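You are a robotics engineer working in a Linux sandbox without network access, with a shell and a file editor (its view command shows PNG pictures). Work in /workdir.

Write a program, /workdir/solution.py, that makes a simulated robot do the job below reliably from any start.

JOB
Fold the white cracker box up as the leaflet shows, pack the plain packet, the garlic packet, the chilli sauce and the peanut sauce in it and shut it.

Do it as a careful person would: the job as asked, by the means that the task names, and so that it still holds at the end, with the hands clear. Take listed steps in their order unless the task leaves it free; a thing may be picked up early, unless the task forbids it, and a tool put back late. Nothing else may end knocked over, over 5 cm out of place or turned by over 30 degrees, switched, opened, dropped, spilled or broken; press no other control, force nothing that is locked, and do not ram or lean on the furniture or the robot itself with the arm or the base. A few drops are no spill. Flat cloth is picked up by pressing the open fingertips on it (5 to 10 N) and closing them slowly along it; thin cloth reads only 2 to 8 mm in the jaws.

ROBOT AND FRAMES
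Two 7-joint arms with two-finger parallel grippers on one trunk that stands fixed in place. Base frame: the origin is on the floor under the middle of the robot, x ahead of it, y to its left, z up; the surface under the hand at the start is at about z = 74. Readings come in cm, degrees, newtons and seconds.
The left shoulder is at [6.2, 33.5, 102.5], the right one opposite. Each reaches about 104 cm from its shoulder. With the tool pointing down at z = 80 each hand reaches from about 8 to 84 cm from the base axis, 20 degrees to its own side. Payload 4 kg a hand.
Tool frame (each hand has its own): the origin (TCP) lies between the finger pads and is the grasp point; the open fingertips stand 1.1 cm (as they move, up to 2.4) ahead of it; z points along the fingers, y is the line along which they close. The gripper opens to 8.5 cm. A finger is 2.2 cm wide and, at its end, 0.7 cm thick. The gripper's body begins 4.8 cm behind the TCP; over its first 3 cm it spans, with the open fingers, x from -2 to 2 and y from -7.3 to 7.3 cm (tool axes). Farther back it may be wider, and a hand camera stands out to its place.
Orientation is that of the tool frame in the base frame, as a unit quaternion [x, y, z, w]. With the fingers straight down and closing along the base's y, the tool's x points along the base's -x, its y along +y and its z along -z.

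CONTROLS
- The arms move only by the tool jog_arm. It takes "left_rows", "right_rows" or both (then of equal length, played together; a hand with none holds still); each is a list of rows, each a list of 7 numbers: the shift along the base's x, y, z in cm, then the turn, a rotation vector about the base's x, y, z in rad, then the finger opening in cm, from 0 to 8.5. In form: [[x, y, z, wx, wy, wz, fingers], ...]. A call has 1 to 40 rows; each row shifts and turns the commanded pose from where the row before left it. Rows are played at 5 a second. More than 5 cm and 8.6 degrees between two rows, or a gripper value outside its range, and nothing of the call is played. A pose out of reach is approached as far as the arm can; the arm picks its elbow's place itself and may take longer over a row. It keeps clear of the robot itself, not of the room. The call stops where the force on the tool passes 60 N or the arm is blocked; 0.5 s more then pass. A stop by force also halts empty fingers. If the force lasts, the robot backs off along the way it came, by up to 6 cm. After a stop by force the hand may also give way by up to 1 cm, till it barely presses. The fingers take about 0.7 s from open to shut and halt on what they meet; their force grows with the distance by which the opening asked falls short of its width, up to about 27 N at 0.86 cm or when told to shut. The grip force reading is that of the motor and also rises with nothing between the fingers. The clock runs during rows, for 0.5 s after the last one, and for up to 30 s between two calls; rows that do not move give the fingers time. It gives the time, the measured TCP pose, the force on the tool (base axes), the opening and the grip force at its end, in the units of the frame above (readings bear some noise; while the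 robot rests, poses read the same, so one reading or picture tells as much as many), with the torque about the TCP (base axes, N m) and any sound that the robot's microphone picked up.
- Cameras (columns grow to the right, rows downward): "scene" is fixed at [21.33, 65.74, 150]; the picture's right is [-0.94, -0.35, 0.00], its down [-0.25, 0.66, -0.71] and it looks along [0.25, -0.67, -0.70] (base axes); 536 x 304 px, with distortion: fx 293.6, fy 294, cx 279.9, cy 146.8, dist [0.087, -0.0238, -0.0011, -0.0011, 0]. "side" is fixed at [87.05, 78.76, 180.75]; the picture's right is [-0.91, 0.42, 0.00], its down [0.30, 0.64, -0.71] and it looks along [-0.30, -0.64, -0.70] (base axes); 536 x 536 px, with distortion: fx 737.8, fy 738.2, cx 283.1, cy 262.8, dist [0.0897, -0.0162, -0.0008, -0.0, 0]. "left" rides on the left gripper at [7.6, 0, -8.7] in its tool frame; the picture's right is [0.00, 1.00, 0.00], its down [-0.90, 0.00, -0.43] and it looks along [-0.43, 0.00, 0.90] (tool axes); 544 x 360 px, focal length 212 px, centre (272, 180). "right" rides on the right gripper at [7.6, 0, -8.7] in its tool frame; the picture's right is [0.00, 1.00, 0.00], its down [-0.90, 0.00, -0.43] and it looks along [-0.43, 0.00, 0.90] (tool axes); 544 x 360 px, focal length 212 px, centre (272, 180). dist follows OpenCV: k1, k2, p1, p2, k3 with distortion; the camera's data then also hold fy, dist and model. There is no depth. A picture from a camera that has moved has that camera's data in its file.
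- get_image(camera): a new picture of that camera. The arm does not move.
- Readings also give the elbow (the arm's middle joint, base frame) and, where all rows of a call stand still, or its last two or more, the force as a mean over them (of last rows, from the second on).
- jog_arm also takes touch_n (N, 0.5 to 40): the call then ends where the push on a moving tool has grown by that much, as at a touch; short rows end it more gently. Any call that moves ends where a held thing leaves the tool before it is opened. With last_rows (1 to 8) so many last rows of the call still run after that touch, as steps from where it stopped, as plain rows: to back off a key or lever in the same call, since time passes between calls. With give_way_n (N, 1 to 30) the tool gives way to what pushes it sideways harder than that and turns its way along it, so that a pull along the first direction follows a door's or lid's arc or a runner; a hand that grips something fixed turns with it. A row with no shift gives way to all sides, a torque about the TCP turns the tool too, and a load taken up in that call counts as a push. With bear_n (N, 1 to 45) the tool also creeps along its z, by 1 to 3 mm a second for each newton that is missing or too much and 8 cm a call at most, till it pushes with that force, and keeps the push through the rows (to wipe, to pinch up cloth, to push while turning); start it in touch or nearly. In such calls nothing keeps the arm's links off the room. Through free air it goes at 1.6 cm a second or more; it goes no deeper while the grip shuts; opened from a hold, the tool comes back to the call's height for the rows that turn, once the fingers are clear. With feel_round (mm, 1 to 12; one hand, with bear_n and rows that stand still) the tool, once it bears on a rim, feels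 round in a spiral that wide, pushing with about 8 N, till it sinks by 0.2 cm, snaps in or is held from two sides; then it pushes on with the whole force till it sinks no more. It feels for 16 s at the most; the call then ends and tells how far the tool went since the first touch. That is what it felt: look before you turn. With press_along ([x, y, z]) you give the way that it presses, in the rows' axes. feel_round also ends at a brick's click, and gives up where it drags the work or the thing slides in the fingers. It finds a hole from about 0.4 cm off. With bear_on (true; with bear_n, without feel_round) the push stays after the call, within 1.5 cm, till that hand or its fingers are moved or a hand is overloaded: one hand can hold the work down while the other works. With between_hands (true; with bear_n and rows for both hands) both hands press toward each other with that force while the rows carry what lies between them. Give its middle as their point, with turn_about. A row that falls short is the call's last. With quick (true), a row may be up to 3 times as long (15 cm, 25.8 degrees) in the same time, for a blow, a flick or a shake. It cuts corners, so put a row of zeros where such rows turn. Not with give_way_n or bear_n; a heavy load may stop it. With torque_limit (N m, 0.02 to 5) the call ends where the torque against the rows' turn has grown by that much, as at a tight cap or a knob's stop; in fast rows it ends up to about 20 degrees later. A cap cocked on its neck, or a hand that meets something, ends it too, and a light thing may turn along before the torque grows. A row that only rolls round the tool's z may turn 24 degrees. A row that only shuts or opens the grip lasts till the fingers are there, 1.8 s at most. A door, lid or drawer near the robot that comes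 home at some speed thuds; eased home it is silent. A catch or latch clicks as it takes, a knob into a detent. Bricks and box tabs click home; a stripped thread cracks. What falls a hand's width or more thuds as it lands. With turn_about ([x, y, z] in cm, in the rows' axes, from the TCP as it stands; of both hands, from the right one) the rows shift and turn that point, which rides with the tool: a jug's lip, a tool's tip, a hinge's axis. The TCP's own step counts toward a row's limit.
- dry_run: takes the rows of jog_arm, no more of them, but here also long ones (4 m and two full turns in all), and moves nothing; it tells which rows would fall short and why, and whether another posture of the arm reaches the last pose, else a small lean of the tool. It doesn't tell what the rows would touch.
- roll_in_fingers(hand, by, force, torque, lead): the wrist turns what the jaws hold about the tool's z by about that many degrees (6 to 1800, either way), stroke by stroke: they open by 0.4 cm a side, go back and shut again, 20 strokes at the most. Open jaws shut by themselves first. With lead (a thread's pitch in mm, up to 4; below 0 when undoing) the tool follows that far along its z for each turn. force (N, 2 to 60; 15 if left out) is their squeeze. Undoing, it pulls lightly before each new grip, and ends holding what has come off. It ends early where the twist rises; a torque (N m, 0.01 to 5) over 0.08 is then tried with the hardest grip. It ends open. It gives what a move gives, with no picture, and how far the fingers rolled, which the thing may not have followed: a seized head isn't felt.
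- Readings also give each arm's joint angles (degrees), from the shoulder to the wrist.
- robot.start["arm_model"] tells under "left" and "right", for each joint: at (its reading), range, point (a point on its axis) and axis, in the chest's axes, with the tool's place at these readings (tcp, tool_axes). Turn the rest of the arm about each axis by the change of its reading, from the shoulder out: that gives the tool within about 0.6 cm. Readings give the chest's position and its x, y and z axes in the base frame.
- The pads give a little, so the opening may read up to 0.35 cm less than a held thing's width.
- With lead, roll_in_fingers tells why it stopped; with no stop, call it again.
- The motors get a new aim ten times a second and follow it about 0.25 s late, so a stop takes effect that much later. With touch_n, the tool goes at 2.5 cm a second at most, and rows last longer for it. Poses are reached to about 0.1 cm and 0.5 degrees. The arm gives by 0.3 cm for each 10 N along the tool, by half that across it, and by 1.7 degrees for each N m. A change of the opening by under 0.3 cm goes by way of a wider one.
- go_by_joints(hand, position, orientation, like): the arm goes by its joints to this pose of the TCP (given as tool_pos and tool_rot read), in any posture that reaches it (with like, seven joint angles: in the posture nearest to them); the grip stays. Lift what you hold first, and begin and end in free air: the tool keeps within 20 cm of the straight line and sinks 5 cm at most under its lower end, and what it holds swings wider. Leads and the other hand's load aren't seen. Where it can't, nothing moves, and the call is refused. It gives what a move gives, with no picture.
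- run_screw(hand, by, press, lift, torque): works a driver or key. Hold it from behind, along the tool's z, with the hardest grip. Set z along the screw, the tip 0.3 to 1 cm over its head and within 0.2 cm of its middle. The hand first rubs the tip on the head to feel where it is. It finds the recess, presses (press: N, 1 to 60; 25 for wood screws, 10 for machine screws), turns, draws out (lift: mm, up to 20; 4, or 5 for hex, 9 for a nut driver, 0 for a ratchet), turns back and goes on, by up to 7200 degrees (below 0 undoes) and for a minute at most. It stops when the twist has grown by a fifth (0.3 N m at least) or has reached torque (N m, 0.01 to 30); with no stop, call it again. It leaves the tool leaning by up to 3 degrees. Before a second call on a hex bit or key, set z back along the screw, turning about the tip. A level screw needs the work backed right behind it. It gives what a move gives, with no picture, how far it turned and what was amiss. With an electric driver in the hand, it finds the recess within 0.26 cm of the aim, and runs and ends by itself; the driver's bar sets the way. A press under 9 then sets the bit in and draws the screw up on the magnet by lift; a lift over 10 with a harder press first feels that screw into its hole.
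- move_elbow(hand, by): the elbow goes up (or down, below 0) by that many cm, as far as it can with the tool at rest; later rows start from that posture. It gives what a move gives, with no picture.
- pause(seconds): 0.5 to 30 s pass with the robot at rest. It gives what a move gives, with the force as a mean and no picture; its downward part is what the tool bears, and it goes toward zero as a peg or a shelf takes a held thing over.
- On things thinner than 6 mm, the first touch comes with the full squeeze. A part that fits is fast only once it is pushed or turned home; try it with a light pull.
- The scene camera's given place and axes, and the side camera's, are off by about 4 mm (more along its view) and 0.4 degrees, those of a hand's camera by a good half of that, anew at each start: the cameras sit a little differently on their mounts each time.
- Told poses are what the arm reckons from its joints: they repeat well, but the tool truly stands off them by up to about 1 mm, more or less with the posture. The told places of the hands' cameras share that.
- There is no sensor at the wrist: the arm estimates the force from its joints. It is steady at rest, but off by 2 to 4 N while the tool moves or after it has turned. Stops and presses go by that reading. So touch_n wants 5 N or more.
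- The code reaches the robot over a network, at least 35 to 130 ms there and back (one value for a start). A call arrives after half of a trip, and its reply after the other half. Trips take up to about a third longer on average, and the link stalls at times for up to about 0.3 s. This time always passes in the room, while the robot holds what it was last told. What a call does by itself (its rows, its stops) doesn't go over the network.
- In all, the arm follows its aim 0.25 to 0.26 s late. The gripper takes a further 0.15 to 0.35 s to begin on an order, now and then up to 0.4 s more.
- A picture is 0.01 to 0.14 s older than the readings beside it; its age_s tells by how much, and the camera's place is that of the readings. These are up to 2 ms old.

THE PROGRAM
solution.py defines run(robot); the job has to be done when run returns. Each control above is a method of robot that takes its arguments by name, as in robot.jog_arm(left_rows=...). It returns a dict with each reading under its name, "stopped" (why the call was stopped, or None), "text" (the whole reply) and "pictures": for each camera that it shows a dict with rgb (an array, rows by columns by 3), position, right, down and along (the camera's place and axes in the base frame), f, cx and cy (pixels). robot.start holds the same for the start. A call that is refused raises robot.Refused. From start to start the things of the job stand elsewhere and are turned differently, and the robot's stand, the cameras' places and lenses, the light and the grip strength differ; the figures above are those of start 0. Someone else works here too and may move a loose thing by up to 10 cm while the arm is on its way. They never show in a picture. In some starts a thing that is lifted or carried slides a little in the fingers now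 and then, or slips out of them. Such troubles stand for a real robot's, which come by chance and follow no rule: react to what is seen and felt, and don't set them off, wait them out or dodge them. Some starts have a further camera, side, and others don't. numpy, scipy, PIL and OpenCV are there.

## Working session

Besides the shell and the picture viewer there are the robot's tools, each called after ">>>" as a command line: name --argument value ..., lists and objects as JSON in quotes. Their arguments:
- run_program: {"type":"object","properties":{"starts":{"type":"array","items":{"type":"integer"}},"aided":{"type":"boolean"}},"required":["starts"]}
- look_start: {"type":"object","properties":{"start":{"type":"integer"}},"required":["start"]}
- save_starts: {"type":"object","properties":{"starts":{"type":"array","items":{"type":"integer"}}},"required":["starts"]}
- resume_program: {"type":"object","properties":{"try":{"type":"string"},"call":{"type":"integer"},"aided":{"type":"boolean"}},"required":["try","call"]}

Start 0 reads:
time: 0.0
left_tool_pos: [37.49, 3.41, 102.56]
left_tool_rot: [0.0, 1.0, -0.001, 0.0]
left_wrist_force: [0.0, 0.0, 0.0]
left_torque: [0.0, 0.0, 0.0]
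left_opening: 8.52
left_grip_force: 0.2
left_joint angles: [24.7, 20.2, -25.9, 87.8, 9.0, 73.9, 128.3]
left_elbow: [19.2, 27.59, 142.08]
right_tool_pos: [29.54, -35.24, 107.22]
right_tool_rot: [-0.001, 1.0, 0.0, 0.0]
right_wrist_force: [0.0, 0.0, 0.0]
right_torque: [0.0, 0.0, 0.0]
right_opening: 8.52
right_grip_force: 0.1
right_joint angles: [-96.7, -28.1, -54.1, 109.3, -22.4, 88.3, -133.1]
right_elbow: [7.59, -12.8, 139.41]
chest position: [0.0, 0.0, 102.5]
chest axes: [[1.0, 0.0004, 0.0], [-0.0004, 1.0, 0.0], [0.0, 0.0, 1.0]]
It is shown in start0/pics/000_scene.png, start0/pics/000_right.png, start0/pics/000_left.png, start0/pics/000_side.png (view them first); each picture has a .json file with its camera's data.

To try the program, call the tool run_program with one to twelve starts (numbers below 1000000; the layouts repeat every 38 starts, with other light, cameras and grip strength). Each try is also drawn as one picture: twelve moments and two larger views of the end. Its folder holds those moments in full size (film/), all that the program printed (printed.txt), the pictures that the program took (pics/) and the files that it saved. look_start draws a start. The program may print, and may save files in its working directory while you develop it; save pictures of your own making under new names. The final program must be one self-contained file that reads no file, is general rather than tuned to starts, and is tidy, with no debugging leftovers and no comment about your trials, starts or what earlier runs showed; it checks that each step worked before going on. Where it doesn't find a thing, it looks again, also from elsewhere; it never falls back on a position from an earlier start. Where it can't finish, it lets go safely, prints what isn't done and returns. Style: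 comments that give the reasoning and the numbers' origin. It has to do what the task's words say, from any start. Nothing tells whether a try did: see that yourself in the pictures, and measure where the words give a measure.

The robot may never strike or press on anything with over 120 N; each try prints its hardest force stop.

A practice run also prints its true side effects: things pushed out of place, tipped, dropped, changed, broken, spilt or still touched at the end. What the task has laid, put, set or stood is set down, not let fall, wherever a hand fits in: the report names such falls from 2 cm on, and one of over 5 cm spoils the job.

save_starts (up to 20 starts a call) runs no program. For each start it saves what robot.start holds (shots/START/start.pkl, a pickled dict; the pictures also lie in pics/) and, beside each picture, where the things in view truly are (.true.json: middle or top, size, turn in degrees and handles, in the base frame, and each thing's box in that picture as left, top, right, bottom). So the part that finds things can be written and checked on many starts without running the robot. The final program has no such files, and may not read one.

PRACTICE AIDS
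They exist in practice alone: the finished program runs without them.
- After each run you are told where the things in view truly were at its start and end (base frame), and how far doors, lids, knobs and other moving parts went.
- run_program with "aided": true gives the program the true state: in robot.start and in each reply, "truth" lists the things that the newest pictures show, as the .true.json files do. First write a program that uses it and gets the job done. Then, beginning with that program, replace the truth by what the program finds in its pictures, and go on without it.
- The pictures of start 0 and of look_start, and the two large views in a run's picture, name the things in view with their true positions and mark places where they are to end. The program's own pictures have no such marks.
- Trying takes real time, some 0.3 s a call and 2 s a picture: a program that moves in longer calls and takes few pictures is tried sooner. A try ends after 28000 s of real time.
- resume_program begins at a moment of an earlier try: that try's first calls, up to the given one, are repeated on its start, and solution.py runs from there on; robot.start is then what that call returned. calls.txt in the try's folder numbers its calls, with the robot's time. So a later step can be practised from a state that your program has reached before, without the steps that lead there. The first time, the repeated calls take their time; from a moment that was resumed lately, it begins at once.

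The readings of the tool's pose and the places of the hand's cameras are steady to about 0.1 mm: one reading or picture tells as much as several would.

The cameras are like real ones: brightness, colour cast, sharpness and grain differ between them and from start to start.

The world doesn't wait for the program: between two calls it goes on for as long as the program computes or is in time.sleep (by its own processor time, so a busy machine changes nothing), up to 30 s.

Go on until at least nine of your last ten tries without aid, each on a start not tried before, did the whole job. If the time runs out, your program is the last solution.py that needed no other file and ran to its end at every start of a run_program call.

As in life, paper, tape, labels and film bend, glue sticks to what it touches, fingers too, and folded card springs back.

```bash
cd /workdir; ls -laR . | head -50; cat start0/pics/*.json; nproc; free -g; python3 -c "import sys; print(sys.version)"; pip list 2>/dev/null
```

```text
.:
total 16
drwxr-xr-x  4 agent agent 4096 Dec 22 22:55 .
drwxr-xr-x 22 root  root  4096 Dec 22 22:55 ..
drwxr-xr-x  2 agent agent 4096 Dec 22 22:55 pics
drwxr-xr-x  3 agent agent 4096 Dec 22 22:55 start0

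./pics:
total 8
drwxr-xr-x 2 agent agent 4096 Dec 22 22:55 .
drwxr-xr-x 4 agent agent 4096 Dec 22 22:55 ..

./start0:
total 12
drwxr-xr-x 3 agent agent 4096 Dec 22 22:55 .
drwxr-xr-x 4 agent agent 4096 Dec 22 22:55 ..
drwxr-xr-x 2 agent agent 4096 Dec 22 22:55 pics

./start0/pics:
total 1252
drwxr-xr-x 2 agent agent   4096 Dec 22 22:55 .
drwxr-xr-x 3 agent agent   4096 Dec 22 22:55 ..
-rw-r--r-- 1 agent agent    191 Jan  1  1970 000_left.json
-rw-r--r-- 1 agent agent 281620 Jan  1  1970 000_left.png
-rw-r--r-- 1 agent agent    196 Jan  1  1970 000_right.json
-rw-r--r-- 1 agent agent 268189 Jan  1  1970 000_right.png
-rw-r--r-- 1 agent agent    274 Jan  1  1970 000_scene.json
-rw-r--r-- 1 agent agent 270317 Jan  1  1970 000_scene.png
-rw-r--r-- 1 agent agent    273 Jan  1  1970 000_side.json
-rw-r--r-- 1 agent agent 431115 Jan  1  1970 000_side.png
{"position": [29.94, 3.34, 111.2], "right": [0.0006, 1.0, -0.002], "down": [0.9029, 0.0004, 0.4299], "along": [0.4299, -0.0021, -0.9029], "f": 212.3, "cx": 272.0, "cy": 180.0, "age_s": 0.026}{"position": [22.05, -35.37, 115.87], "right": [-0.0002, 1.0, -0.0009], "down": [0.9033, 0.0006, 0.4289], "along": [0.4289, -0.0007, -0.9033], "f": 212.3, "cx": 272.0, "cy": 180.0, "age_s": 0.025}{"position": [21.33, 65.74, 150.0], "right": [-0.9361, -0.3518, 0.0], "down": [-0.2469, 0.657, -0.7123], "along": [0.2506, -0.6668, -0.7018], "f": 293.6, "cx": 279.9, "cy": 146.8, "fy": 294.0, "dist": [0.087, -0.0238, -0.0011, -0.0011, 0], "model": "radial", "age_s": 0.023}{"position": [87.05, 78.76, 180.75], "right": [-0.9069, 0.4214, 0.0], "down": [0.2964, 0.6379, -0.7108], "along": [-0.2995, -0.6446, -0.7034], "f": 737.8, "cx": 283.1, "cy": 262.8, "fy": 738.2, "dist": [0.0897, -0.0162, -0.0008, -0.0, 0], "model": "radial", "age_s": 0.028}2
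               total        used        free      shared  buff/cache   available
Mem:               3           0           3           0           0           3
Swap:              0           0           0
3.13.15 (main, Aug  5 2026, 12:25:43) [GCC 15.3.0]
```

View /workdir/start0/pics/000_scene.png

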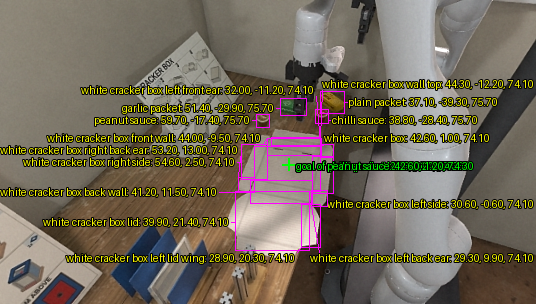

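View /workdir/start0/pics/000_side.png

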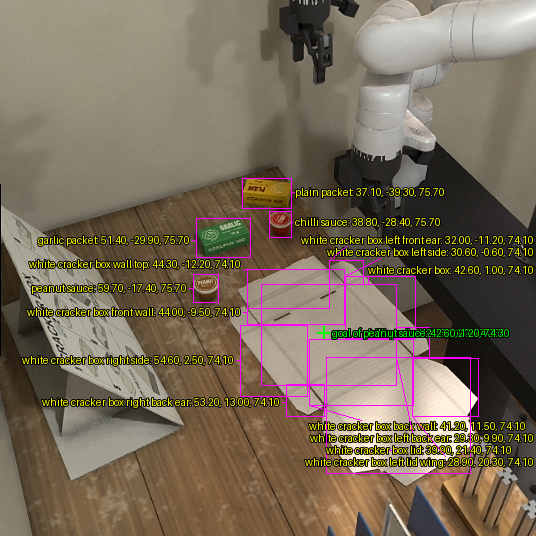

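View /workdir/start0/pics/000_left.png

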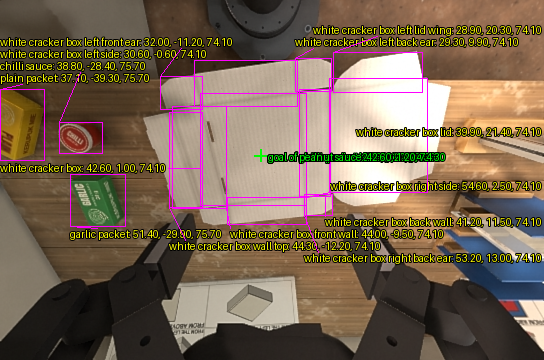

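View /workdir/start0/pics/000_right.png

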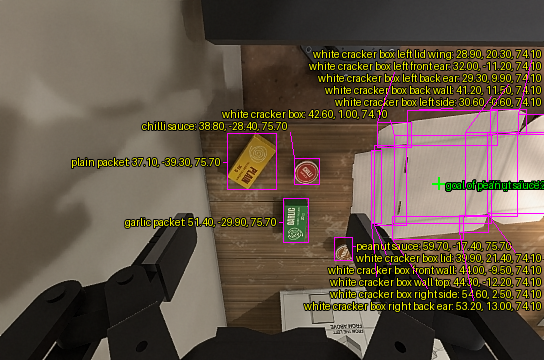

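>>> save_starts --starts '[0,1,2,3,4,5,6,7,8,9,10,11,12,13,14,15,16,17,18,19]'

```text
shots/0: start.pkl, pics/000_scene.true.json, pics/000_right.true.json, pics/000_left.true.json, pics/000_side.true.json
shots/1: start.pkl, pics/000_scene.true.json, pics/000_right.true.json, pics/000_left.true.json, pics/000_side.true.json
shots/2: start.pkl, pics/000_scene.true.json, pics/000_right.true.json, pics/000_left.true.json, pics/000_side.true.json
shots/3: start.pkl, pics/000_scene.true.json, pics/000_right.true.json, pics/000_left.true.json, pics/000_side.true.json
shots/4: start.pkl, pics/000_scene.true.json, pics/000_right.true.json, pics/000_left.true.json, pics/000_side.true.json
shots/5: start.pkl, pics/000_scene.true.json, pics/000_right.true.json, pics/000_left.true.json, pics/000_side.true.json
shots/6: start.pkl, pics/000_scene.true.json, pics/000_right.true.json, pics/000_left.true.json, pics/000_side.true.json
shots/7: start.pkl, pics/000_scene.true.json, pics/000_right.true.json, pics/000_left.true.json, pics/000_side.true.json
shots/8: start.pkl, pics/000_scene.true.json, pics/000_right.true.json, pics/000_left.true.json, pics/000_side.true.json
shots/9: start.pkl, pics/000_scene.true.json, pics/000_right.true.json, pics/000_left.true.json, pics/000_side.true.json
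shots/10: start.pkl, pics/000_scene.true.json, pics/000_right.true.json, pics/000_left.true.json, pics/000_side.true.json
shots/11: start.pkl, pics/000_scene.true.json, pics/000_right.true.json, pics/000_left.true.json, pics/000_side.true.json
shots/12: start.pkl, pics/000_scene.true.json, pics/000_right.true.json, pics/000_left.true.json, pics/000_side.true.json
shots/13: start.pkl, pics/000_scene.true.json, pics/000_right.true.json, pics/000_left.true.json, pics/000_side.true.json
shots/14: start.pkl, pics/000_scene.true.json, pics/000_right.true.json, pics/000_left.true.json, pics/000_side.true.json
shots/15: start.pkl, pics/000_scene.true.json, pics/000_right.true.json, pics/000_left.true.json, pics/000_side.true.json
shots/16: start.pkl, pics/000_scene.true.json, pics/000_right.true.json, pics/000_left.true.json, pics/000_side.true.json
shots/17: start.pkl, pics/000_scene.true.json, pics/000_right.true.json, pics/000_left.true.json, pics/000_side.true.json
shots/18: start.pkl, pics/000_scene.true.json, pics/000_right.true.json, pics/000_left.true.json, pics/000_side.true.json
shots/19: start.pkl, pics/000_scene.true.json, pics/000_right.true.json, pics/000_left.true.json, pics/000_side.true.json
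```

>>> look_start --start 1

```text
time: 0.0
left_tool_pos: [47.24, 58.55, 103.04]
left_tool_rot: [0.0, 1.0, 0.001, 0.0]
left_wrist_force: [0.0, 0.0, 0.0]
left_torque: [0.0, 0.0, 0.0]
left_opening: 8.51
left_grip_force: 0.1
left_joint angles: [-7.4, 27.8, 40.2, 78.3, -17.8, 80.2, -132.8]
left_elbow: [25.7, 36.21, 139.49]
right_tool_pos: [37.31, 5.19, 97.41]
right_tool_rot: [0.0, 1.0, 0.0, 0.0]
right_wrist_force: [0.0, 0.0, 0.0]
right_torque: [0.0, 0.0, 0.0]
right_opening: 8.51
right_grip_force: 0.0
right_joint angles: [50.6, 28.3, 0.2, 82.5, -0.1, 69.2, 129.6]
right_elbow: [19.1, -17.9, 139.48]
chest position: [-0.01, 0.01, 102.48]
chest axes: [[1.0, 0.0, 0.0], [0.0, 1.0, 0.0], [0.0, 0.0, 1.0]]
pictures: runs/002_start1/pics/000_scene.png, runs/002_start1/pics/000_right.png, runs/002_start1/pics/000_left.png, runs/002_start1/pics/000_side.png
```

```bash
cd /workdir; ls shots/0 shots/0/pics; python3 -m json.tool shots/0/pics/000_left.true.json | tr -d ' \n' | sed 's/},{/},\n{/g'; echo; python3 -c "
import pickle
d=pickle.load(open('shots/0/start.pkl','rb'))
for k,v in d.items():
    if k=='pictures': print({c:{a:(b if a!='rgb' else b.shape) for a,b in p.items()} for c,p in v.items()})
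    else: print(k,v)
"; python3 -c "
import numpy, scipy, PIL, cv2; print(numpy.__version__, scipy.__version__, PIL.__version__, cv2.__version__)
try:
    import matplotlib; print('mpl')
except Exception as e: print(e)
"
```

```text
shots/0:
pics
start.pkl

shots/0/pics:
000_left.json
000_left.png
000_left.true.json
000_right.json
000_right.png
000_right.true.json
000_scene.json
000_scene.png
000_scene.true.json
000_side.json
000_side.png
000_side.true.json
{"time_s":0.0,"things":[{"name":"whitecrackerbox","centre":[42.6,1.0,74.1],"size":[19.3,16.3,0.3],"yaw":7.0,"tilt":0,"foot_top_z":[74.0,74.3],"box":[200,93,306,205]},
{"name":"plainpacket","centre":[37.1,-39.3,75.7],"size":[10.0,5.0,3.4],"yaw":-35.0,"tilt":0,"foot_top_z":[74.0,77.4],"box":[0,89,44,160]},
{"name":"whitecrackerboxinside","top":[42.6,1.2,74.3],"size":[16.6,12.6],"yaw":7.0},
{"name":"garlicpacket","centre":[51.4,-29.9,75.7],"size":[10.0,5.0,3.4],"yaw":180.0,"tilt":0,"foot_top_z":[74.0,77.4],"box":[70,174,125,226]},
{"name":"chillisauce","centre":[38.8,-28.4,75.7],"size":[4.8,4.8,3.4],"yaw":44.0,"tilt":0,"foot_top_z":[74.0,77.4],"box":[59,122,102,153]},
{"name":"peanutsauce","centre":[59.7,-17.4,75.7],"size":[4.8,4.8,3.4],"yaw":169.0,"tilt":0,"foot_top_z":[74.0,77.4]},
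{"name":"whitecrackerboxleftside","centre":[30.6,-0.6,74.1],"moves":"turns","axis":[-0.13,0.99,0.0],"pivot":[33.0,-0.3,74.1],"now":-0.0,"shut_open":[90.0,0.0],"box":[194,60,297,106]},
{"name":"whitecrackerboxbackwall","centre":[41.2,11.5,74.1],"moves":"turns","axis":[0.99,0.13,0.0],"pivot":[41.5,9.1,74.1],"now":-0.0,"shut_open":[90.0,0.0],"box":[299,89,330,196]},
{"name":"whitecrackerboxleftbackear","centre":[29.3,9.9,74.1],"handles":[[30.0,12.0,74.1]],"moves":"turns","axis":[0.99,0.13,0.0],"pivot":[29.6,7.2,74.1],"now":0.0,"shut_open":[90.0,0.0],"box":[295,58,331,91]},
{"name":"whitecrackerboxfrontwall","centre":[44.0,-9.5,74.1],"moves":"turns","axis":[-0.99,-0.13,0.0],"pivot":[43.6,-7.1,74.1],"now":-0.0,"shut_open":[90.0,0.0],"box":[172,106,226,208]},
{"name":"whitecrackerboxleftfrontear","centre":[32.0,-11.2,74.1],"handles":[[33.3,-13.4,74.1]],"moves":"turns","axis":[-0.99,-0.13,0.0],"pivot":[31.6,-8.3,74.1],"now":-0.0,"shut_open":[90.0,0.0],"box":[160,76,202,109]},
{"name":"whitecrackerboxwalltop","centre":[44.3,-12.2,74.1],"moves":"turns","axis":[-0.99,-0.13,0.0],"pivot":[44.3,-11.9,74.1],"now":-0.0,"shut_open":[90.0,0.0],"box":[169,112,202,207]},
{"name":"whitecrackerboxrightside","centre":[54.6,2.5,74.1],"moves":"turns","axis":[0.13,-0.99,0.0],"pivot":[52.2,2.2,74.1],"now":0.0,"shut_open":[90.0,0.0],"box":[227,197,306,224]},
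{"name":"whitecrackerboxlid","centre":[39.9,21.4,74.1],"moves":"turns","axis":[0.99,0.13,0.0],"pivot":[40.9,13.8,74.1],"now":-0.0,"shut_open":[90.0,0.0],"box":[329,78,427,192]},
{"name":"whitecrackerboxrightbackear","centre":[53.2,13.0,74.1],"handles":[[52.5,15.0,74.1]],"moves":"turns","axis":[0.99,0.13,0.0],"pivot":[53.6,10.3,74.1],"now":0.0,"shut_open":[90.0,0.0],"box":[304,194,332,215]},
{"name":"whitecrackerboxleftlidwing","centre":[28.9,20.3,74.1],"handles":[[27.4,21.2,74.1]],"moves":"turns","axis":[-0.13,0.99,0.0],"pivot":[30.8,20.3,74.1],"now":0.0,"shut_open":[90.0,0.0],"box":[333,52,422,92]}]}
stopped None
text time: 0.0
left_tool_pos: [37.49, 3.41, 102.56]
left_tool_rot: [0.0, 1.0, -0.001, 0.0]
left_wrist_force: [0.0, 0.0, 0.0]
left_torque: [0.0, 0.0, 0.0]
left_opening: 8.52
left_grip_force: 0.2
left_joint angles: [24.7, 20.2, -25.9, 87.8, 9.0, 73.9, 128.3]
left_elbow: [19.2, 27.59, 142.08]
right_tool_pos: [29.54, -35.24, 107.22]
right_tool_rot: [-0.001, 1.0, 0.0, 0.0]
right_wrist_force: [0.0, 0.0, 0.0]
right_torque: [0.0, 0.0, 0.0]
right_opening: 8.52
right_grip_force: 0.1
right_joint angles: [-96.7, -28.1, -54.1, 109.3, -22.4, 88.3, -133.1]
right_elbow: [7.59, -12.8, 139.41]
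chest position: [0.0, 0.0, 102.5]
chest axes: [[1.0, 0.0004, 0.0], [-0.0004, 1.0, 0.0], [0.0, 0.0, 1.0]]
time 0.0
left_tool_pos [37.49, 3.41, 102.56]
left_tool_rot [0.0, 1.0, -0.001, 0.0]
left_wrist_force [0.0, 0.0, 0.0]
left_torque [0.0, 0.0, 0.0]
left_opening 8.52
left_grip_force 0.2
left_joint angles [24.7, 20.2, -25.9, 87.8, 9.0, 73.9, 128.3]
left_elbow [19.2, 27.59, 142.08]
right_tool_pos [29.54, -35.24, 107.22]
right_tool_rot [-0.001, 1.0, 0.0, 0.0]
right_wrist_force [0.0, 0.0, 0.0]
right_torque [0.0, 0.0, 0.0]
right_opening 8.52
right_grip_force 0.1
right_joint angles [-96.7, -28.1, -54.1, 109.3, -22.4, 88.3, -133.1]
right_elbow [7.59, -12.8, 139.41]
chest position [0.0, 0.0, 102.5]
chest axes [[1.0, 0.0004, 0.0], [-0.0004, 1.0, 0.0], [0.0, 0.0, 1.0]]
{'scene': {'position': array([ 21.33,  65.74, 150.  ]), 'right': array([-0.9361, -0.3518,  0.    ]), 'down': array([-0.2469,  0.657 , -0.7123]), 'along': array([ 0.2506, -0.6668, -0.7018]), 'f': 293.6, 'cx': 279.9, 'cy': 146.8, 'fy': 294.0, 'dist': array([ 0.087 , -0.0238, -0.0011, -0.0011,  0.    ]), 'model': 'radial', 'age_s': 0.023, 'rgb': (304, 536, 3)}, 'right': {'position': array([ 22.05, -35.37, 115.87]), 'right': array([-2.e-04,  1.e+00, -9.e-04]), 'down': array([9.033e-01, 6.000e-04, 4.289e-01]), 'along': array([ 4.289e-01, -7.000e-04, -9.033e-01]), 'f': 212.3, 'cx': 272.0, 'cy': 180.0, 'age_s': 0.025, 'rgb': (360, 544, 3)}, 'left': {'position': array([ 29.94,   3.34, 111.2 ]), 'right': array([ 6.e-04,  1.e+00, -2.e-03]), 'down': array([9.029e-01, 4.000e-04, 4.299e-01]), 'along': array([ 0.4299, -0.0021, -0.9029]), 'f': 212.3, 'cx': 272.0, 'cy': 180.0, 'age_s': 0.026, 'rgb': (360, 544, 3)}, 'side': {'position': array([ 87.05,  78.76, 180.75]), 'right': array([-0.9069,  0.4214,  0.    ]), 'down': array([ 0.2964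,  0.6379, -0.7108]), 'along': array([-0.2995, -0.6446, -0.7034]), 'f': 737.8, 'cx': 283.1, 'cy': 262.8, 'fy': 738.2, 'dist': array([ 0.0897, -0.0162, -0.0008, -0.    ,  0.    ]), 'model': 'radial', 'age_s': 0.028, 'rgb': (536, 536, 3)}}
arm_model {'left': {'at': [24.69, 20.24, -25.9, 87.85, 9.02, 73.94, 128.29], 'range': [[-175.0, 175.0], [-126.0, 126.0], [-175.0, 175.0], [2.0, 145.0], [-175.0, 175.0], [-117.0, 117.0], [-175.0, 175.0]], 'point': [[6.0, 33.0, -12.84], [6.22, 33.49, 0.0], [13.1, 31.03, 19.74], [19.24, 27.58, 39.58], [31.18, 11.44, 33.93], [37.48, 3.44, 31.01], [37.47, 3.41, 14.26]], 'axis': [[0.0, 0.0, -1.0], [0.4177, 0.9086, 0.0], [0.3143, -0.1445, 0.9383], [0.7481, 0.6462, -0.1511], [0.5959, -0.7543, -0.2757], [0.7846, 0.6199, -0.0003], [0.0004, -0.0011, -1.0]], 'slides': [False, False, False, False, False, False, False], 'tcp': [37.48, 3.4, 0.06], 'tool_axes': [[-1.0, -0.0003, -0.0004], [-0.0003, 1.0, -0.0011], [0.0004, -0.0011, -1.0]]}, 'right': {'at': [-96.72, -28.11, -54.08, 109.26, -22.42, 88.3, -133.1], 'range': [[-175.0, 175.0], [-126.0, 126.0], [-175.0, 175.0], [2.0, 145.0], [-175.0, 175.0], [-117.0, 117.0], [-175.0, 175.0]], 'point': [[6.0, -33.0, -12.84], [5.47, -32.94, 0.0], [5.99, -23.02, 18.56], [7.58, -12.77, 36.87], [22.26, -27.55, 36.0], [29.51, -35.27, 35.68], [29.52, -35.25, 18.94]], 'axis': [[0.0, 0.0, 1.0], [0.9931, -0.1171, 0.0], [-0.0552, -0.4679, -0.8821], [0.6663, 0.6407, -0.3815], [-0.6838, 0.7291, 0.0301], [0.7294, 0.6841, -0.0004], [0.0005, 0.0, 1.0]], 'slides': [False, False, False, False, False, False, False], 'tcp': [29.51, -35.25, 4.73], 'tool_axes': [[-1.0, -0.0012, 0.0005], [-0.0012, 1.0, 0.0], [-0.0005, 0.0, -1.0]]}}
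2.3.5 1.16.1 12.3.0 4.12.0
No module named 'matplotlib'
```

View /workdir/shots/0/pics/000_side.png

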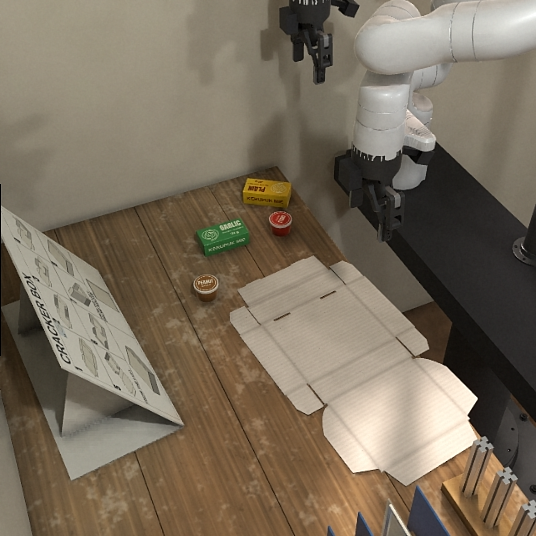

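>>> save_starts --starts '[20,21,22,23,24,25,26,27,28,29,30,31,32,33,34,35,36,37,38,39]'

```text
shots/20: start.pkl, pics/000_scene.true.json, pics/000_right.true.json, pics/000_left.true.json, pics/000_side.true.json
shots/21: start.pkl, pics/000_scene.true.json, pics/000_right.true.json, pics/000_left.true.json, pics/000_side.true.json
shots/22: start.pkl, pics/000_scene.true.json, pics/000_right.true.json, pics/000_left.true.json, pics/000_side.true.json
shots/23: start.pkl, pics/000_scene.true.json, pics/000_right.true.json, pics/000_left.true.json, pics/000_side.true.json
shots/24: start.pkl, pics/000_scene.true.json, pics/000_right.true.json, pics/000_left.true.json, pics/000_side.true.json
shots/25: start.pkl, pics/000_scene.true.json, pics/000_right.true.json, pics/000_left.true.json, pics/000_side.true.json
shots/26: start.pkl, pics/000_scene.true.json, pics/000_right.true.json, pics/000_left.true.json, pics/000_side.true.json
shots/27: start.pkl, pics/000_scene.true.json, pics/000_right.true.json, pics/000_left.true.json, pics/000_side.true.json
shots/28: start.pkl, pics/000_scene.true.json, pics/000_right.true.json, pics/000_left.true.json, pics/000_side.true.json
shots/29: start.pkl, pics/000_scene.true.json, pics/000_right.true.json, pics/000_left.true.json, pics/000_side.true.json
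shots/30: start.pkl, pics/000_scene.true.json, pics/000_right.true.json, pics/000_left.true.json, pics/000_side.true.json
shots/31: start.pkl, pics/000_scene.true.json, pics/000_right.true.json, pics/000_left.true.json, pics/000_side.true.json
shots/32: start.pkl, pics/000_scene.true.json, pics/000_right.true.json, pics/000_left.true.json, pics/000_side.true.json
shots/33: start.pkl, pics/000_scene.true.json, pics/000_right.true.json, pics/000_left.true.json, pics/000_side.true.json
shots/34: start.pkl, pics/000_scene.true.json, pics/000_right.true.json, pics/000_left.true.json, pics/000_side.true.json
shots/35: start.pkl, pics/000_scene.true.json, pics/000_right.true.json, pics/000_left.true.json, pics/000_side.true.json
shots/36: start.pkl, pics/000_scene.true.json, pics/000_right.true.json, pics/000_left.true.json, pics/000_side.true.json
shots/37: start.pkl, pics/000_scene.true.json, pics/000_right.true.json, pics/000_left.true.json, pics/000_side.true.json
shots/38: start.pkl, pics/000_scene.true.json, pics/000_right.true.json, pics/000_left.true.json, pics/000_side.true.json
shots/39: start.pkl, pics/000_scene.true.json, pics/000_right.true.json, pics/000_left.true.json, pics/000_side.true.json
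```

```bash
cd /workdir; mkdir -p tools view; cat > tools/truth.py <<'E'
import json,glob,pickle
def truth(s):
    T={}
    for f in sorted(glob.glob(f'/workdir/shots/{s}/pics/*.true.json')):
        for t in json.load(open(f))['things']:
            T.setdefault(t['name'],t)
    return T
def start(s): return pickle.load(open(f'/workdir/shots/{s}/start.pkl','rb'))
E
python3 - <<'E'
import sys; sys.path.insert(0,'tools')
from truth import *
import os
for s in range(40):
    if not os.path.exists(f'shots/{s}'): continue
    T=truth(s); d=start(s)
    b=T['white cracker box']
    print(s,b['centre'],b['size'],b['yaw'],'L',d['left_tool_pos'],'R',d['right_tool_pos'],list(d['pictures']))
    print('    ',[(n[:6],T[n]['centre'][:2],T[n]['yaw']) for n in ['plain packet','garlic packet','chilli sauce','peanut sauce'] if n in T], [n for n in T if 'box' not in n and 'packet' not in n and 'sauce' not in n])
for n,t in truth(0).items(): print(t)
E
```

```text
0 [42.6, 1.0, 74.1] [19.3, 16.3, 0.3] 7.0 L [37.49, 3.41, 102.56] R [29.54, -35.24, 107.22] ['scene', 'right', 'left', 'side']
     [('plain ', [37.1, -39.3], -35.0), ('garlic', [51.4, -29.9], 180.0), ('chilli', [38.8, -28.4], 44.0), ('peanut', [59.7, -17.4], 169.0)] []
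1 [53.1, 47.2, 74.1] [19.3, 16.3, 0.3] 47.0 L [47.24, 58.55, 103.04] R [37.31, 5.19, 97.41] ['scene', 'right', 'left', 'side']
     [('plain ', [59.7, 15.2], 112.0), ('garlic', [66.6, 23.0], 159.0), ('chilli', [75.0, 29.6], 59.0), ('peanut', [86.5, 25.0], 102.0)] []
2 [60.0, 6.4, 74.1] [19.3, 16.3, 0.3] -5.0 L [37.51, 3.46, 101.48] R [43.2, -41.99, 99.66] ['scene', 'right', 'left', 'side']
     [('plain ', [48.3, -40.2], 86.0), ('garlic', [56.8, -38.3], 85.0), ('chilli', [79.4, -35.5], -144.0), ('peanut', [58.5, -21.0], -54.0)] ['slotted post']
3 [60.6, 1.9, 74.1] [19.3, 16.3, 0.3] -4.0 L [37.49, 2.96, 104.55] R [51.87, -40.95, 98.46] ['scene', 'right', 'left', 'side']
     [('plain ', [50.4, -22.1], 61.0), ('garlic', [60.7, -43.3], -169.0), ('chilli', [68.8, -35.0], 34.0), ('peanut', [49.9, -38.1], -108.0)] ['slotted post']
4 [49.1, -3.8, 74.1] [19.3, 16.3, 0.3] 10.0 L [37.49, -3.22, 100.22] R [27.12, -37.13, 98.91] ['scene', 'right', 'left', 'side']
     [('plain ', [36.9, -46.8], -80.0), ('garlic', [40.2, -33.3], 155.0), ('chilli', [48.5, -43.6], 94.0), ('peanut', [63.6, -44.4], -20.0)] []
5 [48.6, -0.3, 74.1] [19.3, 16.3, 0.3] -6.0 L [37.49, -3.13, 105.48] R [30.18, -34.71, 97.88] ['scene', 'right', 'left', 'side']
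     [('plain ', [35.4, -33.3], 63.0), ('garlic', [62.0, -24.1], -120.0), ('chilli', [56.5, -37.6], -179.0), ('peanut', [45.4, -38.3], -91.0)] []
6 [47.1, -2.7, 74.1] [19.3, 16.3, 0.3] 21.0 L [37.63, -0.22, 103.37] R [44.83, -42.3, 97.57] ['scene', 'right', 'left', 'side']
     [('plain ', [64.5, -30.2], 1.0), ('garlic', [49.6, -32.1], 92.0), ('chilli', [60.5, -38.4], 25.0), ('peanut', [42.9, -42.7], -42.0)] []
7 [45.6, -4.6, 74.1] [19.3, 16.3, 0.3] 0.0 L [37.6, -1.23, 102.22] R [29.15, -35.49, 98.27] ['scene', 'right', 'left', 'side']
     [('plain ', [35.3, -30.5], -83.0), ('garlic', [67.6, -37.6], 12.0), ('chilli', [47.7, -29.3], 129.0), ('peanut', [51.8, -37.8], -55.0)] []
8 [48.7, 4.9, 74.1] [19.3, 16.3, 0.3] 19.0 L [45.38, 7.52, 103.78] R [49.26, -35.52, 106.51] ['scene', 'right', 'left', 'side']
     [('plain ', [38.8, -25.1], 59.0), ('garlic', [50.2, -33.0], -99.0), ('chilli', [70.3, -39.3], -45.0), ('peanut', [61.5, -32.4], -170.0)] []
9 [47.7, -4.5, 74.1] [19.3, 16.3, 0.3] -5.0 L [37.46, 3.42, 102.48] R [51.11, -44.43, 105.22] ['scene', 'right', 'left', 'side']
     [('plain ', [44.3, -34.2], 94.0), ('garlic', [60.1, -45.1], 98.0), ('chilli', [55.9, -33.4], -143.0), ('peanut', [69.4, -22.8], -67.0)] []
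10 [53.8, -13.9, 74.1] [19.3, 16.3, 0.3] -11.0 L [37.59, -0.97, 102.63] R [26.92, -37.3, 107.81] ['scene', 'right', 'left', 'side']
     [('plain ', [43.6, -42.8], -178.0), ('garlic', [59.1, -40.3], 104.0), ('chilli', [76.9, -31.5], -126.0), ('peanut', [68.8, -44.2], 78.0)] ['slotted post']
11 [50.3, -0.6, 74.1] [19.3, 16.3, 0.3] -14.0 L [45.51, 6.7, 105.61] R [50.59, -36.99, 97.23] ['scene', 'right', 'left', 'side']
     [('plain ', [38.7, -26.5], 77.0), ('garlic', [43.8, -42.5], -146.0), ('chilli', [72.1, -16.9], -23.0), ('peanut', [56.9, -32.4], -45.0)] []
12 [58.5, -13.2, 74.1] [19.3, 16.3, 0.3] -28.0 L [37.32, -4.63, 102.28] R [28.14, -36.35, 102.6] ['scene', 'right', 'left', 'side']
     [('plain ', [74.4, -34.4], 90.0), ('garlic', [68.0, -46.0], 140.0), ('chilli', [56.4, -43.5], -22.0), ('peanut', [45.2, -39.9], -159.0)] ['slotted post']
13 [52.7, -6.6, 74.1] [19.3, 16.3, 0.3] -8.0 L [37.56, -2.38, 99.6] R [48.75, -45.06, 108.23] ['scene', 'right', 'left', 'side']
     [('plain ', [51.8, -43.7], 66.0), ('garlic', [54.7, -30.4], 11.0), ('chilli', [65.7, -44.9], -35.0), ('peanut', [40.3, -28.1], 135.0)] []
14 [60.2, -4.0, 74.1] [19.3, 16.3, 0.3] 3.0 L [37.63, -0.51, 98.64] R [48.21, -40.06, 99.7] ['scene', 'right', 'left', 'side']
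     [('plain ', [46.8, -38.1], 112.0), ('garlic', [55.4, -34.5], -89.0), ('chilli', [67.9, -39.6], -67.0), ('peanut', [76.6, -26.4], 10.0)] []
15 [54.2, -13.2, 74.1] [19.3, 16.3, 0.3] 24.0 L [37.62, 0.12, 105.24] R [30.06, -34.82, 106.24] ['scene', 'right', 'left', 'side']
     [('plain ', [41.0, -33.0], 46.0), ('garlic', [53.9, -42.8], -3.0), ('chilli', [73.6, -39.9], 89.0), ('peanut', [64.4, -37.8], 134.0)] ['slotted post']
16 [60.7, -2.5, 74.1] [19.3, 16.3, 0.3] 8.0 L [53.83, 7.51, 103.27] R [31.63, -33.32, 97.97] ['scene', 'right', 'left', 'side']
     [('plain ', [54.1, -40.6], -23.0), ('garlic', [67.3, -41.9], 44.0), ('chilli', [61.5, -28.2], -65.0), ('peanut', [78.3, -27.8], 39.0)] []
17 [62.5, -0.4, 74.1] [19.3, 16.3, 0.3] 7.0 L [53.31, 10.41, 101.21] R [32.16, -32.9, 102.83] ['scene', 'right', 'left', 'side']
     [('plain ', [48.1, -35.2], -85.0), ('garlic', [59.7, -42.0], -76.0), ('chilli', [61.8, -31.4], 114.0), ('peanut', [72.4, -25.9], -93.0)] ['slotted post']
18 [42.9, -4.2, 74.1] [19.3, 16.3, 0.3] -10.0 L [37.42, -4.31, 102.51] R [27.29, -36.99, 103.91] ['scene', 'right', 'left', 'side']
     [('plain ', [40.5, -39.6], -12.0), ('garlic', [40.4, -30.2], -25.0), ('chilli', [51.2, -43.6], 12.0), ('peanut', [63.1, -26.0], -139.0)] []
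19 [53.1, -5.3, 74.1] [19.3, 16.3, 0.3] -15.0 L [54.37, -0.07, 107.36] R [30.54, -34.34, 107.13] ['scene', 'right', 'left', 'side']
     [('plain ', [48.6, -33.5], 12.0), ('garlic', [79.1, -31.7], 60.0), ('chilli', [60.2, -39.1], 170.0), ('peanut', [77.5, -20.1], -74.0)] []
20 [45.9, -4.9, 74.1] [19.3, 16.3, 0.3] -5.0 L [54.33, 0.4, 108.12] R [27.35, -36.99, 104.43] ['scene', 'right', 'left', 'side']
     [('plain ', [57.2, -34.6], 174.0), ('garlic', [42.1, -42.6], -59.0), ('chilli', [65.0, -48.5], -62.0), ('peanut', [44.4, -29.9], 167.0)] []
21 [45.3, 3.3, 74.1] [19.3, 16.3, 0.3] 27.0 L [37.59, 1.31, 100.15] R [32.47, -32.61, 100.46] ['scene', 'right', 'left', 'side']
     [('plain ', [39.3, -21.4], 100.0), ('garlic', [53.8, -23.9], -128.0), ('chilli', [55.1, -36.2], -131.0), ('peanut', [37.9, -40.2], 64.0)] []
22 [58.4, 6.7, 74.1] [19.3, 16.3, 0.3] -9.0 L [44.99, 9.5, 105.34] R [49.55, -34.09, 107.28] ['scene', 'right', 'left', 'side']
     [('plain ', [52.4, -20.1], -134.0), ('garlic', [67.3, -19.3], 86.0), ('chilli', [63.9, -36.0], -144.0), ('peanut', [52.2, -33.5], 145.0)] ['slotted post']
23 [43.7, 5.4, 74.1] [19.3, 16.3, 0.3] -5.0 L [53.69, 8.25, 98.17] R [52.66, -37.12, 103.79] ['scene', 'right', 'left', 'side']
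     [('plain ', [28.8, -19.1], 5.0), ('garlic', [41.4, -31.0], 9.0), ('chilli', [50.0, -20.5], 101.0), ('peanut', [56.9, -33.3], -54.0)] []
24 [53.2, 3.0, 74.1] [19.3, 16.3, 0.3] 5.0 L [45.35, 7.56, 106.26] R [47.01, -41.5, 106.02] ['scene', 'right', 'left', 'side']
     [('plain ', [38.4, -24.8], 8.0), ('garlic', [54.3, -40.4], -58.0), ('chilli', [62.9, -26.9], -41.0), ('peanut', [50.6, -24.9], 60.0)] []
25 [53.5, -5.5, 74.1] [19.3, 16.3, 0.3] -17.0 L [37.53, 0.36, 105.02] R [40.39, -36.32, 100.38] ['scene', 'right', 'left', 'side']
     [('plain ', [45.7, -37.9], -74.0), ('garlic', [55.7, -40.2], -67.0), ('chilli', [67.8, -31.8], -176.0), ('peanut', [83.4, -29.1], -167.0)] []
26 [50.4, -8.0, 74.1] [19.3, 16.3, 0.3] -10.0 L [45.56, -6.46, 108.23] R [32.44, -32.51, 102.23] ['scene', 'right', 'left', 'side']
     [('plain ', [41.6, -43.0], -68.0), ('garlic', [52.7, -37.5], -66.0), ('chilli', [42.8, -32.7], -94.0), ('peanut', [68.7, -44.4], 56.0)] []
27 [50.1, -0.7, 74.1] [19.3, 16.3, 0.3] 7.0 L [37.62, -0.94, 105.06] R [45.69, -42.28, 101.07] ['scene', 'right', 'left', 'side']
     [('plain ', [44.4, -38.0], 167.0), ('garlic', [57.0, -31.8], -82.0), ('chilli', [45.0, -28.2], -146.0), ('peanut', [67.0, -33.8], -116.0)] []
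28 [47.3, -9.0, 74.1] [19.3, 16.3, 0.3] -25.0 L [54.34, 0.66, 106.37] R [31.2, -33.84, 106.68] ['scene', 'right', 'left', 'side']
     [('plain ', [39.1, -40.4], -121.0), ('garlic', [71.3, -36.4], -177.0), ('chilli', [51.9, -37.4], 162.0), ('peanut', [63.1, -44.2], 154.0)] ['leaflet']
29 [58.9, -0.3, 74.1] [19.3, 16.3, 0.3] 6.0 L [54.35, 1.44, 106.06] R [43.24, -40.67, 101.56] ['scene', 'right', 'left', 'side']
     [('plain ', [53.1, -29.9], -146.0), ('garlic', [40.2, -35.3], 6.0), ('chilli', [63.2, -29.3], 12.0), ('peanut', [67.2, -41.6], -23.0)] []
30 [45.7, -0.4, 74.1] [19.3, 16.3, 0.3] 3.0 L [45.65, 5.61, 100.29] R [32.61, -32.43, 101.61] ['scene', 'right', 'left', 'side']
     [('plain ', [33.5, -27.4], 96.0), ('garlic', [52.8, -41.5], -48.0), ('chilli', [62.3, -30.4], 153.0), ('peanut', [46.5, -30.2], -31.0)] []
31 [44.4, -3.7, 74.1] [19.3, 16.3, 0.3] 8.0 L [54.23, 3.97, 107.3] R [33.06, -31.98, 107.43] ['scene', 'right', 'left', 'side']
     [('plain ', [41.7, -40.8], -51.0), ('garlic', [43.2, -27.9], -163.0), ('chilli', [53.1, -37.1], 158.0), ('peanut', [63.8, -26.2], -53.0)] []
32 [52.8, -9.6, 74.1] [19.3, 16.3, 0.3] -17.0 L [37.43, -3.9, 102.03] R [31.89, -33.19, 104.11] ['scene', 'right', 'left', 'side']
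     [('plain ', [38.8, -36.3], -11.0), ('garlic', [49.6, -39.2], -83.0), ('chilli', [67.3, -33.2], -55.0), ('peanut', [61.1, -42.1], -126.0)] []
33 [63.6, -1.2, 74.1] [19.3, 16.3, 0.3] -4.0 L [45.33, 8.06, 105.62] R [50.7, -39.46, 102.81] ['scene', 'right', 'left', 'side']
     [('plain ', [58.3, -31.1], 25.0), ('garlic', [70.8, -42.7], 38.0), ('chilli', [73.8, -32.2], -125.0), ('peanut', [76.2, -22.9], 109.0)] ['slotted post']
34 [63.6, 3.9, 74.1] [19.3, 16.3, 0.3] -4.0 L [45.91, 2.38, 98.57] R [33.92, -31.03, 100.32] ['scene', 'right', 'left', 'side']
     [('plain ', [54.3, -27.0], -41.0), ('garlic', [49.8, -43.8], 159.0), ('chilli', [74.1, -45.0], -92.0), ('peanut', [64.1, -41.2], -84.0)] []
35 [53.0, -10.1, 74.1] [19.3, 16.3, 0.3] 20.0 L [37.57, -1.18, 102.28] R [38.68, -38.17, 99.38] ['scene', 'right', 'left', 'side']
     [('plain ', [41.0, -31.1], 30.0), ('garlic', [60.0, -44.2], -31.0), ('chilli', [65.1, -33.5], -119.0), ('peanut', [74.7, -36.2], 44.0)] []
36 [57.2, -1.6, 74.1] [19.3, 16.3, 0.3] -16.0 L [54.28, -2.38, 106.87] R [54.94, -42.39, 101.96] ['scene', 'right', 'left', 'side']
     [('plain ', [53.0, -47.1], 46.0), ('garlic', [53.7, -33.3], 75.0), ('chilli', [44.8, -25.3], -165.0), ('peanut', [62.5, -31.6], -6.0)] []
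37 [49.8, -3.7, 74.1] [19.3, 16.3, 0.3] 8.0 L [37.61, -0.27, 100.21] R [48.14, -40.92, 103.96] ['scene', 'right', 'left', 'side']
     [('plain ', [37.6, -33.5], -94.0), ('garlic', [54.3, -34.0], -110.0), ('chilli', [63.2, -27.4], 97.0), ('peanut', [64.7, -35.6], 148.0)] []
38 [42.6, 1.0, 74.1] [19.3, 16.3, 0.3] 7.0 L [54.35, 0.24, 106.62] R [28.91, -35.76, 107.85] ['scene', 'right', 'left', 'side']
     [('plain ', [37.1, -39.3], -35.0), ('garlic', [51.4, -29.9], 180.0), ('chilli', [38.8, -28.4], 44.0), ('peanut', [59.7, -17.4], 169.0)] ['leaflet']
39 [53.1, 47.2, 74.1] [19.3, 16.3, 0.3] 47.0 L [47.71, 58.21, 102.63] R [37.53, 2.58, 106.09] ['scene', 'right', 'left', 'side']
     [('plain ', [59.7, 15.2], 112.0), ('garlic', [66.6, 23.0], 159.0), ('chilli', [75.0, 29.6], 59.0), ('peanut', [86.5, 25.0], 102.0)] []
{'name': 'white cracker box', 'centre': [42.6, 1.0, 74.1], 'size': [19.3, 16.3, 0.3], 'yaw': 7.0, 'tilt': 0, 'foot_top_z': [74.0, 74.3], 'box': [200, 93, 306, 205]}
{'name': 'plain packet', 'centre': [37.1, -39.3, 75.7], 'size': [10.0, 5.0, 3.4], 'yaw': -35.0, 'tilt': 0, 'foot_top_z': [74.0, 77.4], 'box': [0, 89, 44, 160]}
{'name': 'white cracker box inside', 'top': [42.6, 1.2, 74.3], 'size': [16.6, 12.6], 'yaw': 7.0}
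{'name': 'garlic packet', 'centre': [51.4, -29.9, 75.7], 'size': [10.0, 5.0, 3.4], 'yaw': 180.0, 'tilt': 0, 'foot_top_z': [74.0, 77.4], 'box': [70, 174, 125, 226]}
{'name': 'chilli sauce', 'centre': [38.8, -28.4, 75.7], 'size': [4.8, 4.8, 3.4], 'yaw': 44.0, 'tilt': 0, 'foot_top_z': [74.0, 77.4], 'box': [59, 122, 102, 153]}
{'name': 'peanut sauce', 'centre': [59.7, -17.4, 75.7], 'size': [4.8, 4.8, 3.4], 'yaw': 169.0, 'tilt': 0, 'foot_top_z': [74.0, 77.4]}
{'name': 'white cracker box left side', 'centre': [30.6, -0.6, 74.1], 'moves': 'turns', 'axis': [-0.13, 0.99, 0.0], 'pivot': [33.0, -0.3, 74.1], 'now': -0.0, 'shut_open': [90.0, 0.0], 'box': [194, 60, 297, 106]}
{'name': 'white cracker box back wall', 'centre': [41.2, 11.5, 74.1], 'moves': 'turns', 'axis': [0.99, 0.13, 0.0], 'pivot': [41.5, 9.1, 74.1], 'now': -0.0, 'shut_open': [90.0, 0.0], 'box': [299, 89, 330, 196]}
{'name': 'white cracker box left back ear', 'centre': [29.3, 9.9, 74.1], 'handles': [[30.0, 12.0, 74.1]], 'moves': 'turns', 'axis': [0.99, 0.13, 0.0], 'pivot': [29.6, 7.2, 74.1], 'now': 0.0, 'shut_open': [90.0, 0.0], 'box': [295, 58, 331, 91]}
{'name': 'white cracker box front wall', 'centre': [44.0, -9.5, 74.1], 'moves': 'turns', 'axis': [-0.99, -0.13, 0.0], 'pivot': [43.6, -7.1, 74.1], 'now': -0.0, 'shut_open': [90.0, 0.0], 'box': [172, 106, 226, 208]}
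{'name': 'white cracker box left front ear', 'centre': [32.0, -11.2, 74.1], 'handles': [[33.3, -13.4, 74.1]], 'moves': 'turns', 'axis': [-0.99, -0.13, 0.0], 'pivot': [31.6, -8.3, 74.1], 'now': -0.0, 'shut_open': [90.0, 0.0], 'box': [160, 76, 202, 109]}
{'name': 'white cracker box wall top', 'centre': [44.3, -12.2, 74.1], 'moves': 'turns', 'axis': [-0.99, -0.13, 0.0], 'pivot': [44.3, -11.9, 74.1], 'now': -0.0, 'shut_open': [90.0, 0.0], 'box': [169, 112, 202, 207]}
{'name': 'white cracker box right side', 'centre': [54.6, 2.5, 74.1], 'moves': 'turns', 'axis': [0.13, -0.99, 0.0], 'pivot': [52.2, 2.2, 74.1], 'now': 0.0, 'shut_open': [90.0, 0.0], 'box': [227, 197, 306, 224]}
{'name': 'white cracker box lid', 'centre': [39.9, 21.4, 74.1], 'moves': 'turns', 'axis': [0.99, 0.13, 0.0], 'pivot': [40.9, 13.8, 74.1], 'now': -0.0, 'shut_open': [90.0, 0.0], 'box': [329, 78, 427, 192]}
{'name': 'white cracker box right back ear', 'centre': [53.2, 13.0, 74.1], 'handles': [[52.5, 15.0, 74.1]], 'moves': 'turns', 'axis': [0.99, 0.13, 0.0], 'pivot': [53.6, 10.3, 74.1], 'now': 0.0, 'shut_open': [90.0, 0.0], 'box': [304, 194, 332, 215]}
{'name': 'white cracker box left lid wing', 'centre': [28.9, 20.3, 74.1], 'handles': [[27.4, 21.2, 74.1]], 'moves': 'turns', 'axis': [-0.13, 0.99, 0.0], 'pivot': [30.8, 20.3, 74.1], 'now': 0.0, 'shut_open': [90.0, 0.0], 'box': [333, 52, 422, 92]}
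```

```bash
cd /workdir; python3 - <<'E'
import sys; sys.path.insert(0,'tools')
from truth import *
import numpy as np, cv2
names=set()
for s in range(40):
    names|=set(truth(s))
print(sorted(names))
for s in (28,2,1):
  for n,t in truth(s).items():
    if n in('leaflet','slotted post') or s==1: print(s,t)
ims=[cv2.resize(start(s)['pictures']['side']['rgb'],(400,400),interpolation=cv2.INTER_AREA) for s in range(40)]
for k in range(2):
    M=np.vstack([np.hstack(ims[k*20+r*5:k*20+r*5+5]) for r in range(4)])
    cv2.imwrite(f'view/side{k}.png',M[:,:,::-1])
E
```

```text
['chilli sauce', 'garlic packet', 'leaflet', 'peanut sauce', 'plain packet', 'slotted post', 'white cracker box', 'white cracker box back wall', 'white cracker box front wall', 'white cracker box inner wall', 'white cracker box inside', 'white cracker box left back ear', 'white cracker box left front ear', 'white cracker box left lid wing', 'white cracker box left side', 'white cracker box lid', 'white cracker box lid flap', 'white cracker box right back ear', 'white cracker box right front ear', 'white cracker box right lid wing', 'white cracker box right side', 'white cracker box wall top']
28 {'name': 'leaflet', 'centre': [82.3, 7.4, 87.3], 'size': [42.0, 19.3, 26.5], 'yaw': -88.0, 'tilt': 0, 'foot_top_z': [74.0, 100.5], 'box': [179, 206, 442, 360]}
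2 {'name': 'slotted post', 'centre': [48.5, 39.2, 82.0], 'size': [2.0, 2.0, 14.4], 'yaw': -90.0, 'tilt': 0, 'foot_top_z': [74.8, 89.2], 'box': [463, 189, 544, 249]}
1 {'name': 'white cracker box', 'centre': [53.1, 47.2, 74.1], 'size': [19.3, 16.3, 0.3], 'yaw': 47.0, 'tilt': 0, 'foot_top_z': [74.0, 74.3], 'box': [143, 85, 280, 215]}
1 {'name': 'plain packet', 'centre': [59.7, 15.2, 75.7], 'size': [10.0, 5.0, 3.4], 'yaw': 112.0, 'tilt': 0, 'foot_top_z': [74.0, 77.4], 'box': [10, 172, 84, 217]}
1 {'name': 'white cracker box inside', 'top': [53.0, 47.3, 74.3], 'size': [16.6, 12.6], 'yaw': 47.0}
1 {'name': 'garlic packet', 'centre': [66.6, 23.0, 75.7], 'size': [10.0, 5.0, 3.4], 'yaw': 159.0, 'tilt': 0, 'foot_top_z': [74.0, 77.4], 'box': [82, 197, 120, 249]}
1 {'name': 'chilli sauce', 'centre': [75.0, 29.6, 75.7], 'size': [4.8, 4.8, 3.4], 'yaw': 59.0, 'tilt': 0, 'foot_top_z': [74.0, 77.4], 'box': [128, 242, 153, 267]}
1 {'name': 'peanut sauce', 'centre': [86.5, 25.0, 75.7], 'size': [4.8, 4.8, 3.4], 'yaw': 102.0, 'tilt': 0, 'foot_top_z': [74.0, 77.4]}
1 {'name': 'white cracker box back wall', 'centre': [45.4, 54.5, 74.1], 'moves': 'turns', 'axis': [0.69, 0.73, 0.0], 'pivot': [47.2, 52.8, 74.1], 'now': -0.0, 'shut_open': [90.0, 0.0], 'box': [194, 60, 299, 162]}
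1 {'name': 'white cracker box right back ear', 'centre': [53.7, 63.2, 74.1], 'handles': [[51.9, 64.3, 74.1]], 'moves': 'turns', 'axis': [0.69, 0.73, 0.0], 'pivot': [55.7, 61.4, 74.1], 'now': 0.0, 'shut_open': [90.0, 0.0], 'box': [280, 144, 314, 179]}
1 {'name': 'white cracker box lid', 'centre': [38.1, 61.4, 74.1], 'moves': 'turns', 'axis': [0.69, 0.73, 0.0], 'pivot': [43.7, 56.1, 74.1], 'now': 0.0, 'shut_open': [90.0, 0.0], 'box': [214, 0, 368, 143]}
1 {'name': 'white cracker box right lid wing', 'centre': [45.5, 69.6, 74.1], 'handles': [[45.6, 71.3, 74.1]], 'moves': 'turns', 'axis': [0.73, -0.69, 0.0], 'pivot': [44.4, 68.1, 74.1], 'now': 0.0, 'shut_open': [90.0, 0.0], 'box': [300, 77, 371, 144]}
1 {'name': 'white cracker box right side', 'centre': [61.4, 56.0, 74.1], 'moves': 'turns', 'axis': [0.73, -0.69, 0.0], 'pivot': [59.7, 54.2, 74.1], 'now': 0.0, 'shut_open': [90.0, 0.0], 'box': [227, 164, 297, 227]}
1 {'name': 'white cracker box left back ear', 'centre': [37.2, 45.7, 74.1], 'handles': [[36.3, 47.8, 74.1]], 'moves': 'turns', 'axis': [0.69, 0.73, 0.0], 'pivot': [39.1, 43.8, 74.1], 'now': 0.0, 'shut_open': [90.0, 0.0], 'box': [167, 39, 211, 85]}
1 {'name': 'white cracker box left lid wing', 'centre': [30.3, 53.6, 74.1], 'handles': [[28.6, 53.3, 74.1]], 'moves': 'turns', 'axis': [-0.73, 0.69, 0.0], 'pivot': [31.8, 54.7, 74.1], 'now': 0.0, 'shut_open': [90.0, 0.0], 'box': [210, 0, 259, 59]}
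1 {'name': 'white cracker box lid flap', 'centre': [31.1, 68.0, 74.1], 'handles': [[30.2, 68.8, 74.1]], 'moves': 'turns', 'axis': [0.69, 0.73, 0.0], 'pivot': [32.6, 66.6, 74.1], 'now': 0.0, 'shut_open': [90.0, 0.0], 'box': [311, 0, 383, 70]}
1 {'name': 'white cracker box left side', 'centre': [44.8, 38.4, 74.1], 'moves': 'turns', 'axis': [-0.73, 0.69, 0.0], 'pivot': [46.5, 40.2, 74.1], 'now': 0.0, 'shut_open': [90.0, 0.0], 'box': [119, 63, 192, 154]}
1 {'name': 'white cracker box front wall', 'centre': [60.8, 39.9, 74.1], 'moves': 'turns', 'axis': [-0.69, -0.73, 0.0], 'pivot': [59.0, 41.6, 74.1], 'now': -0.0, 'shut_open': [90.0, 0.0], 'box': [130, 156, 226, 229]}
```

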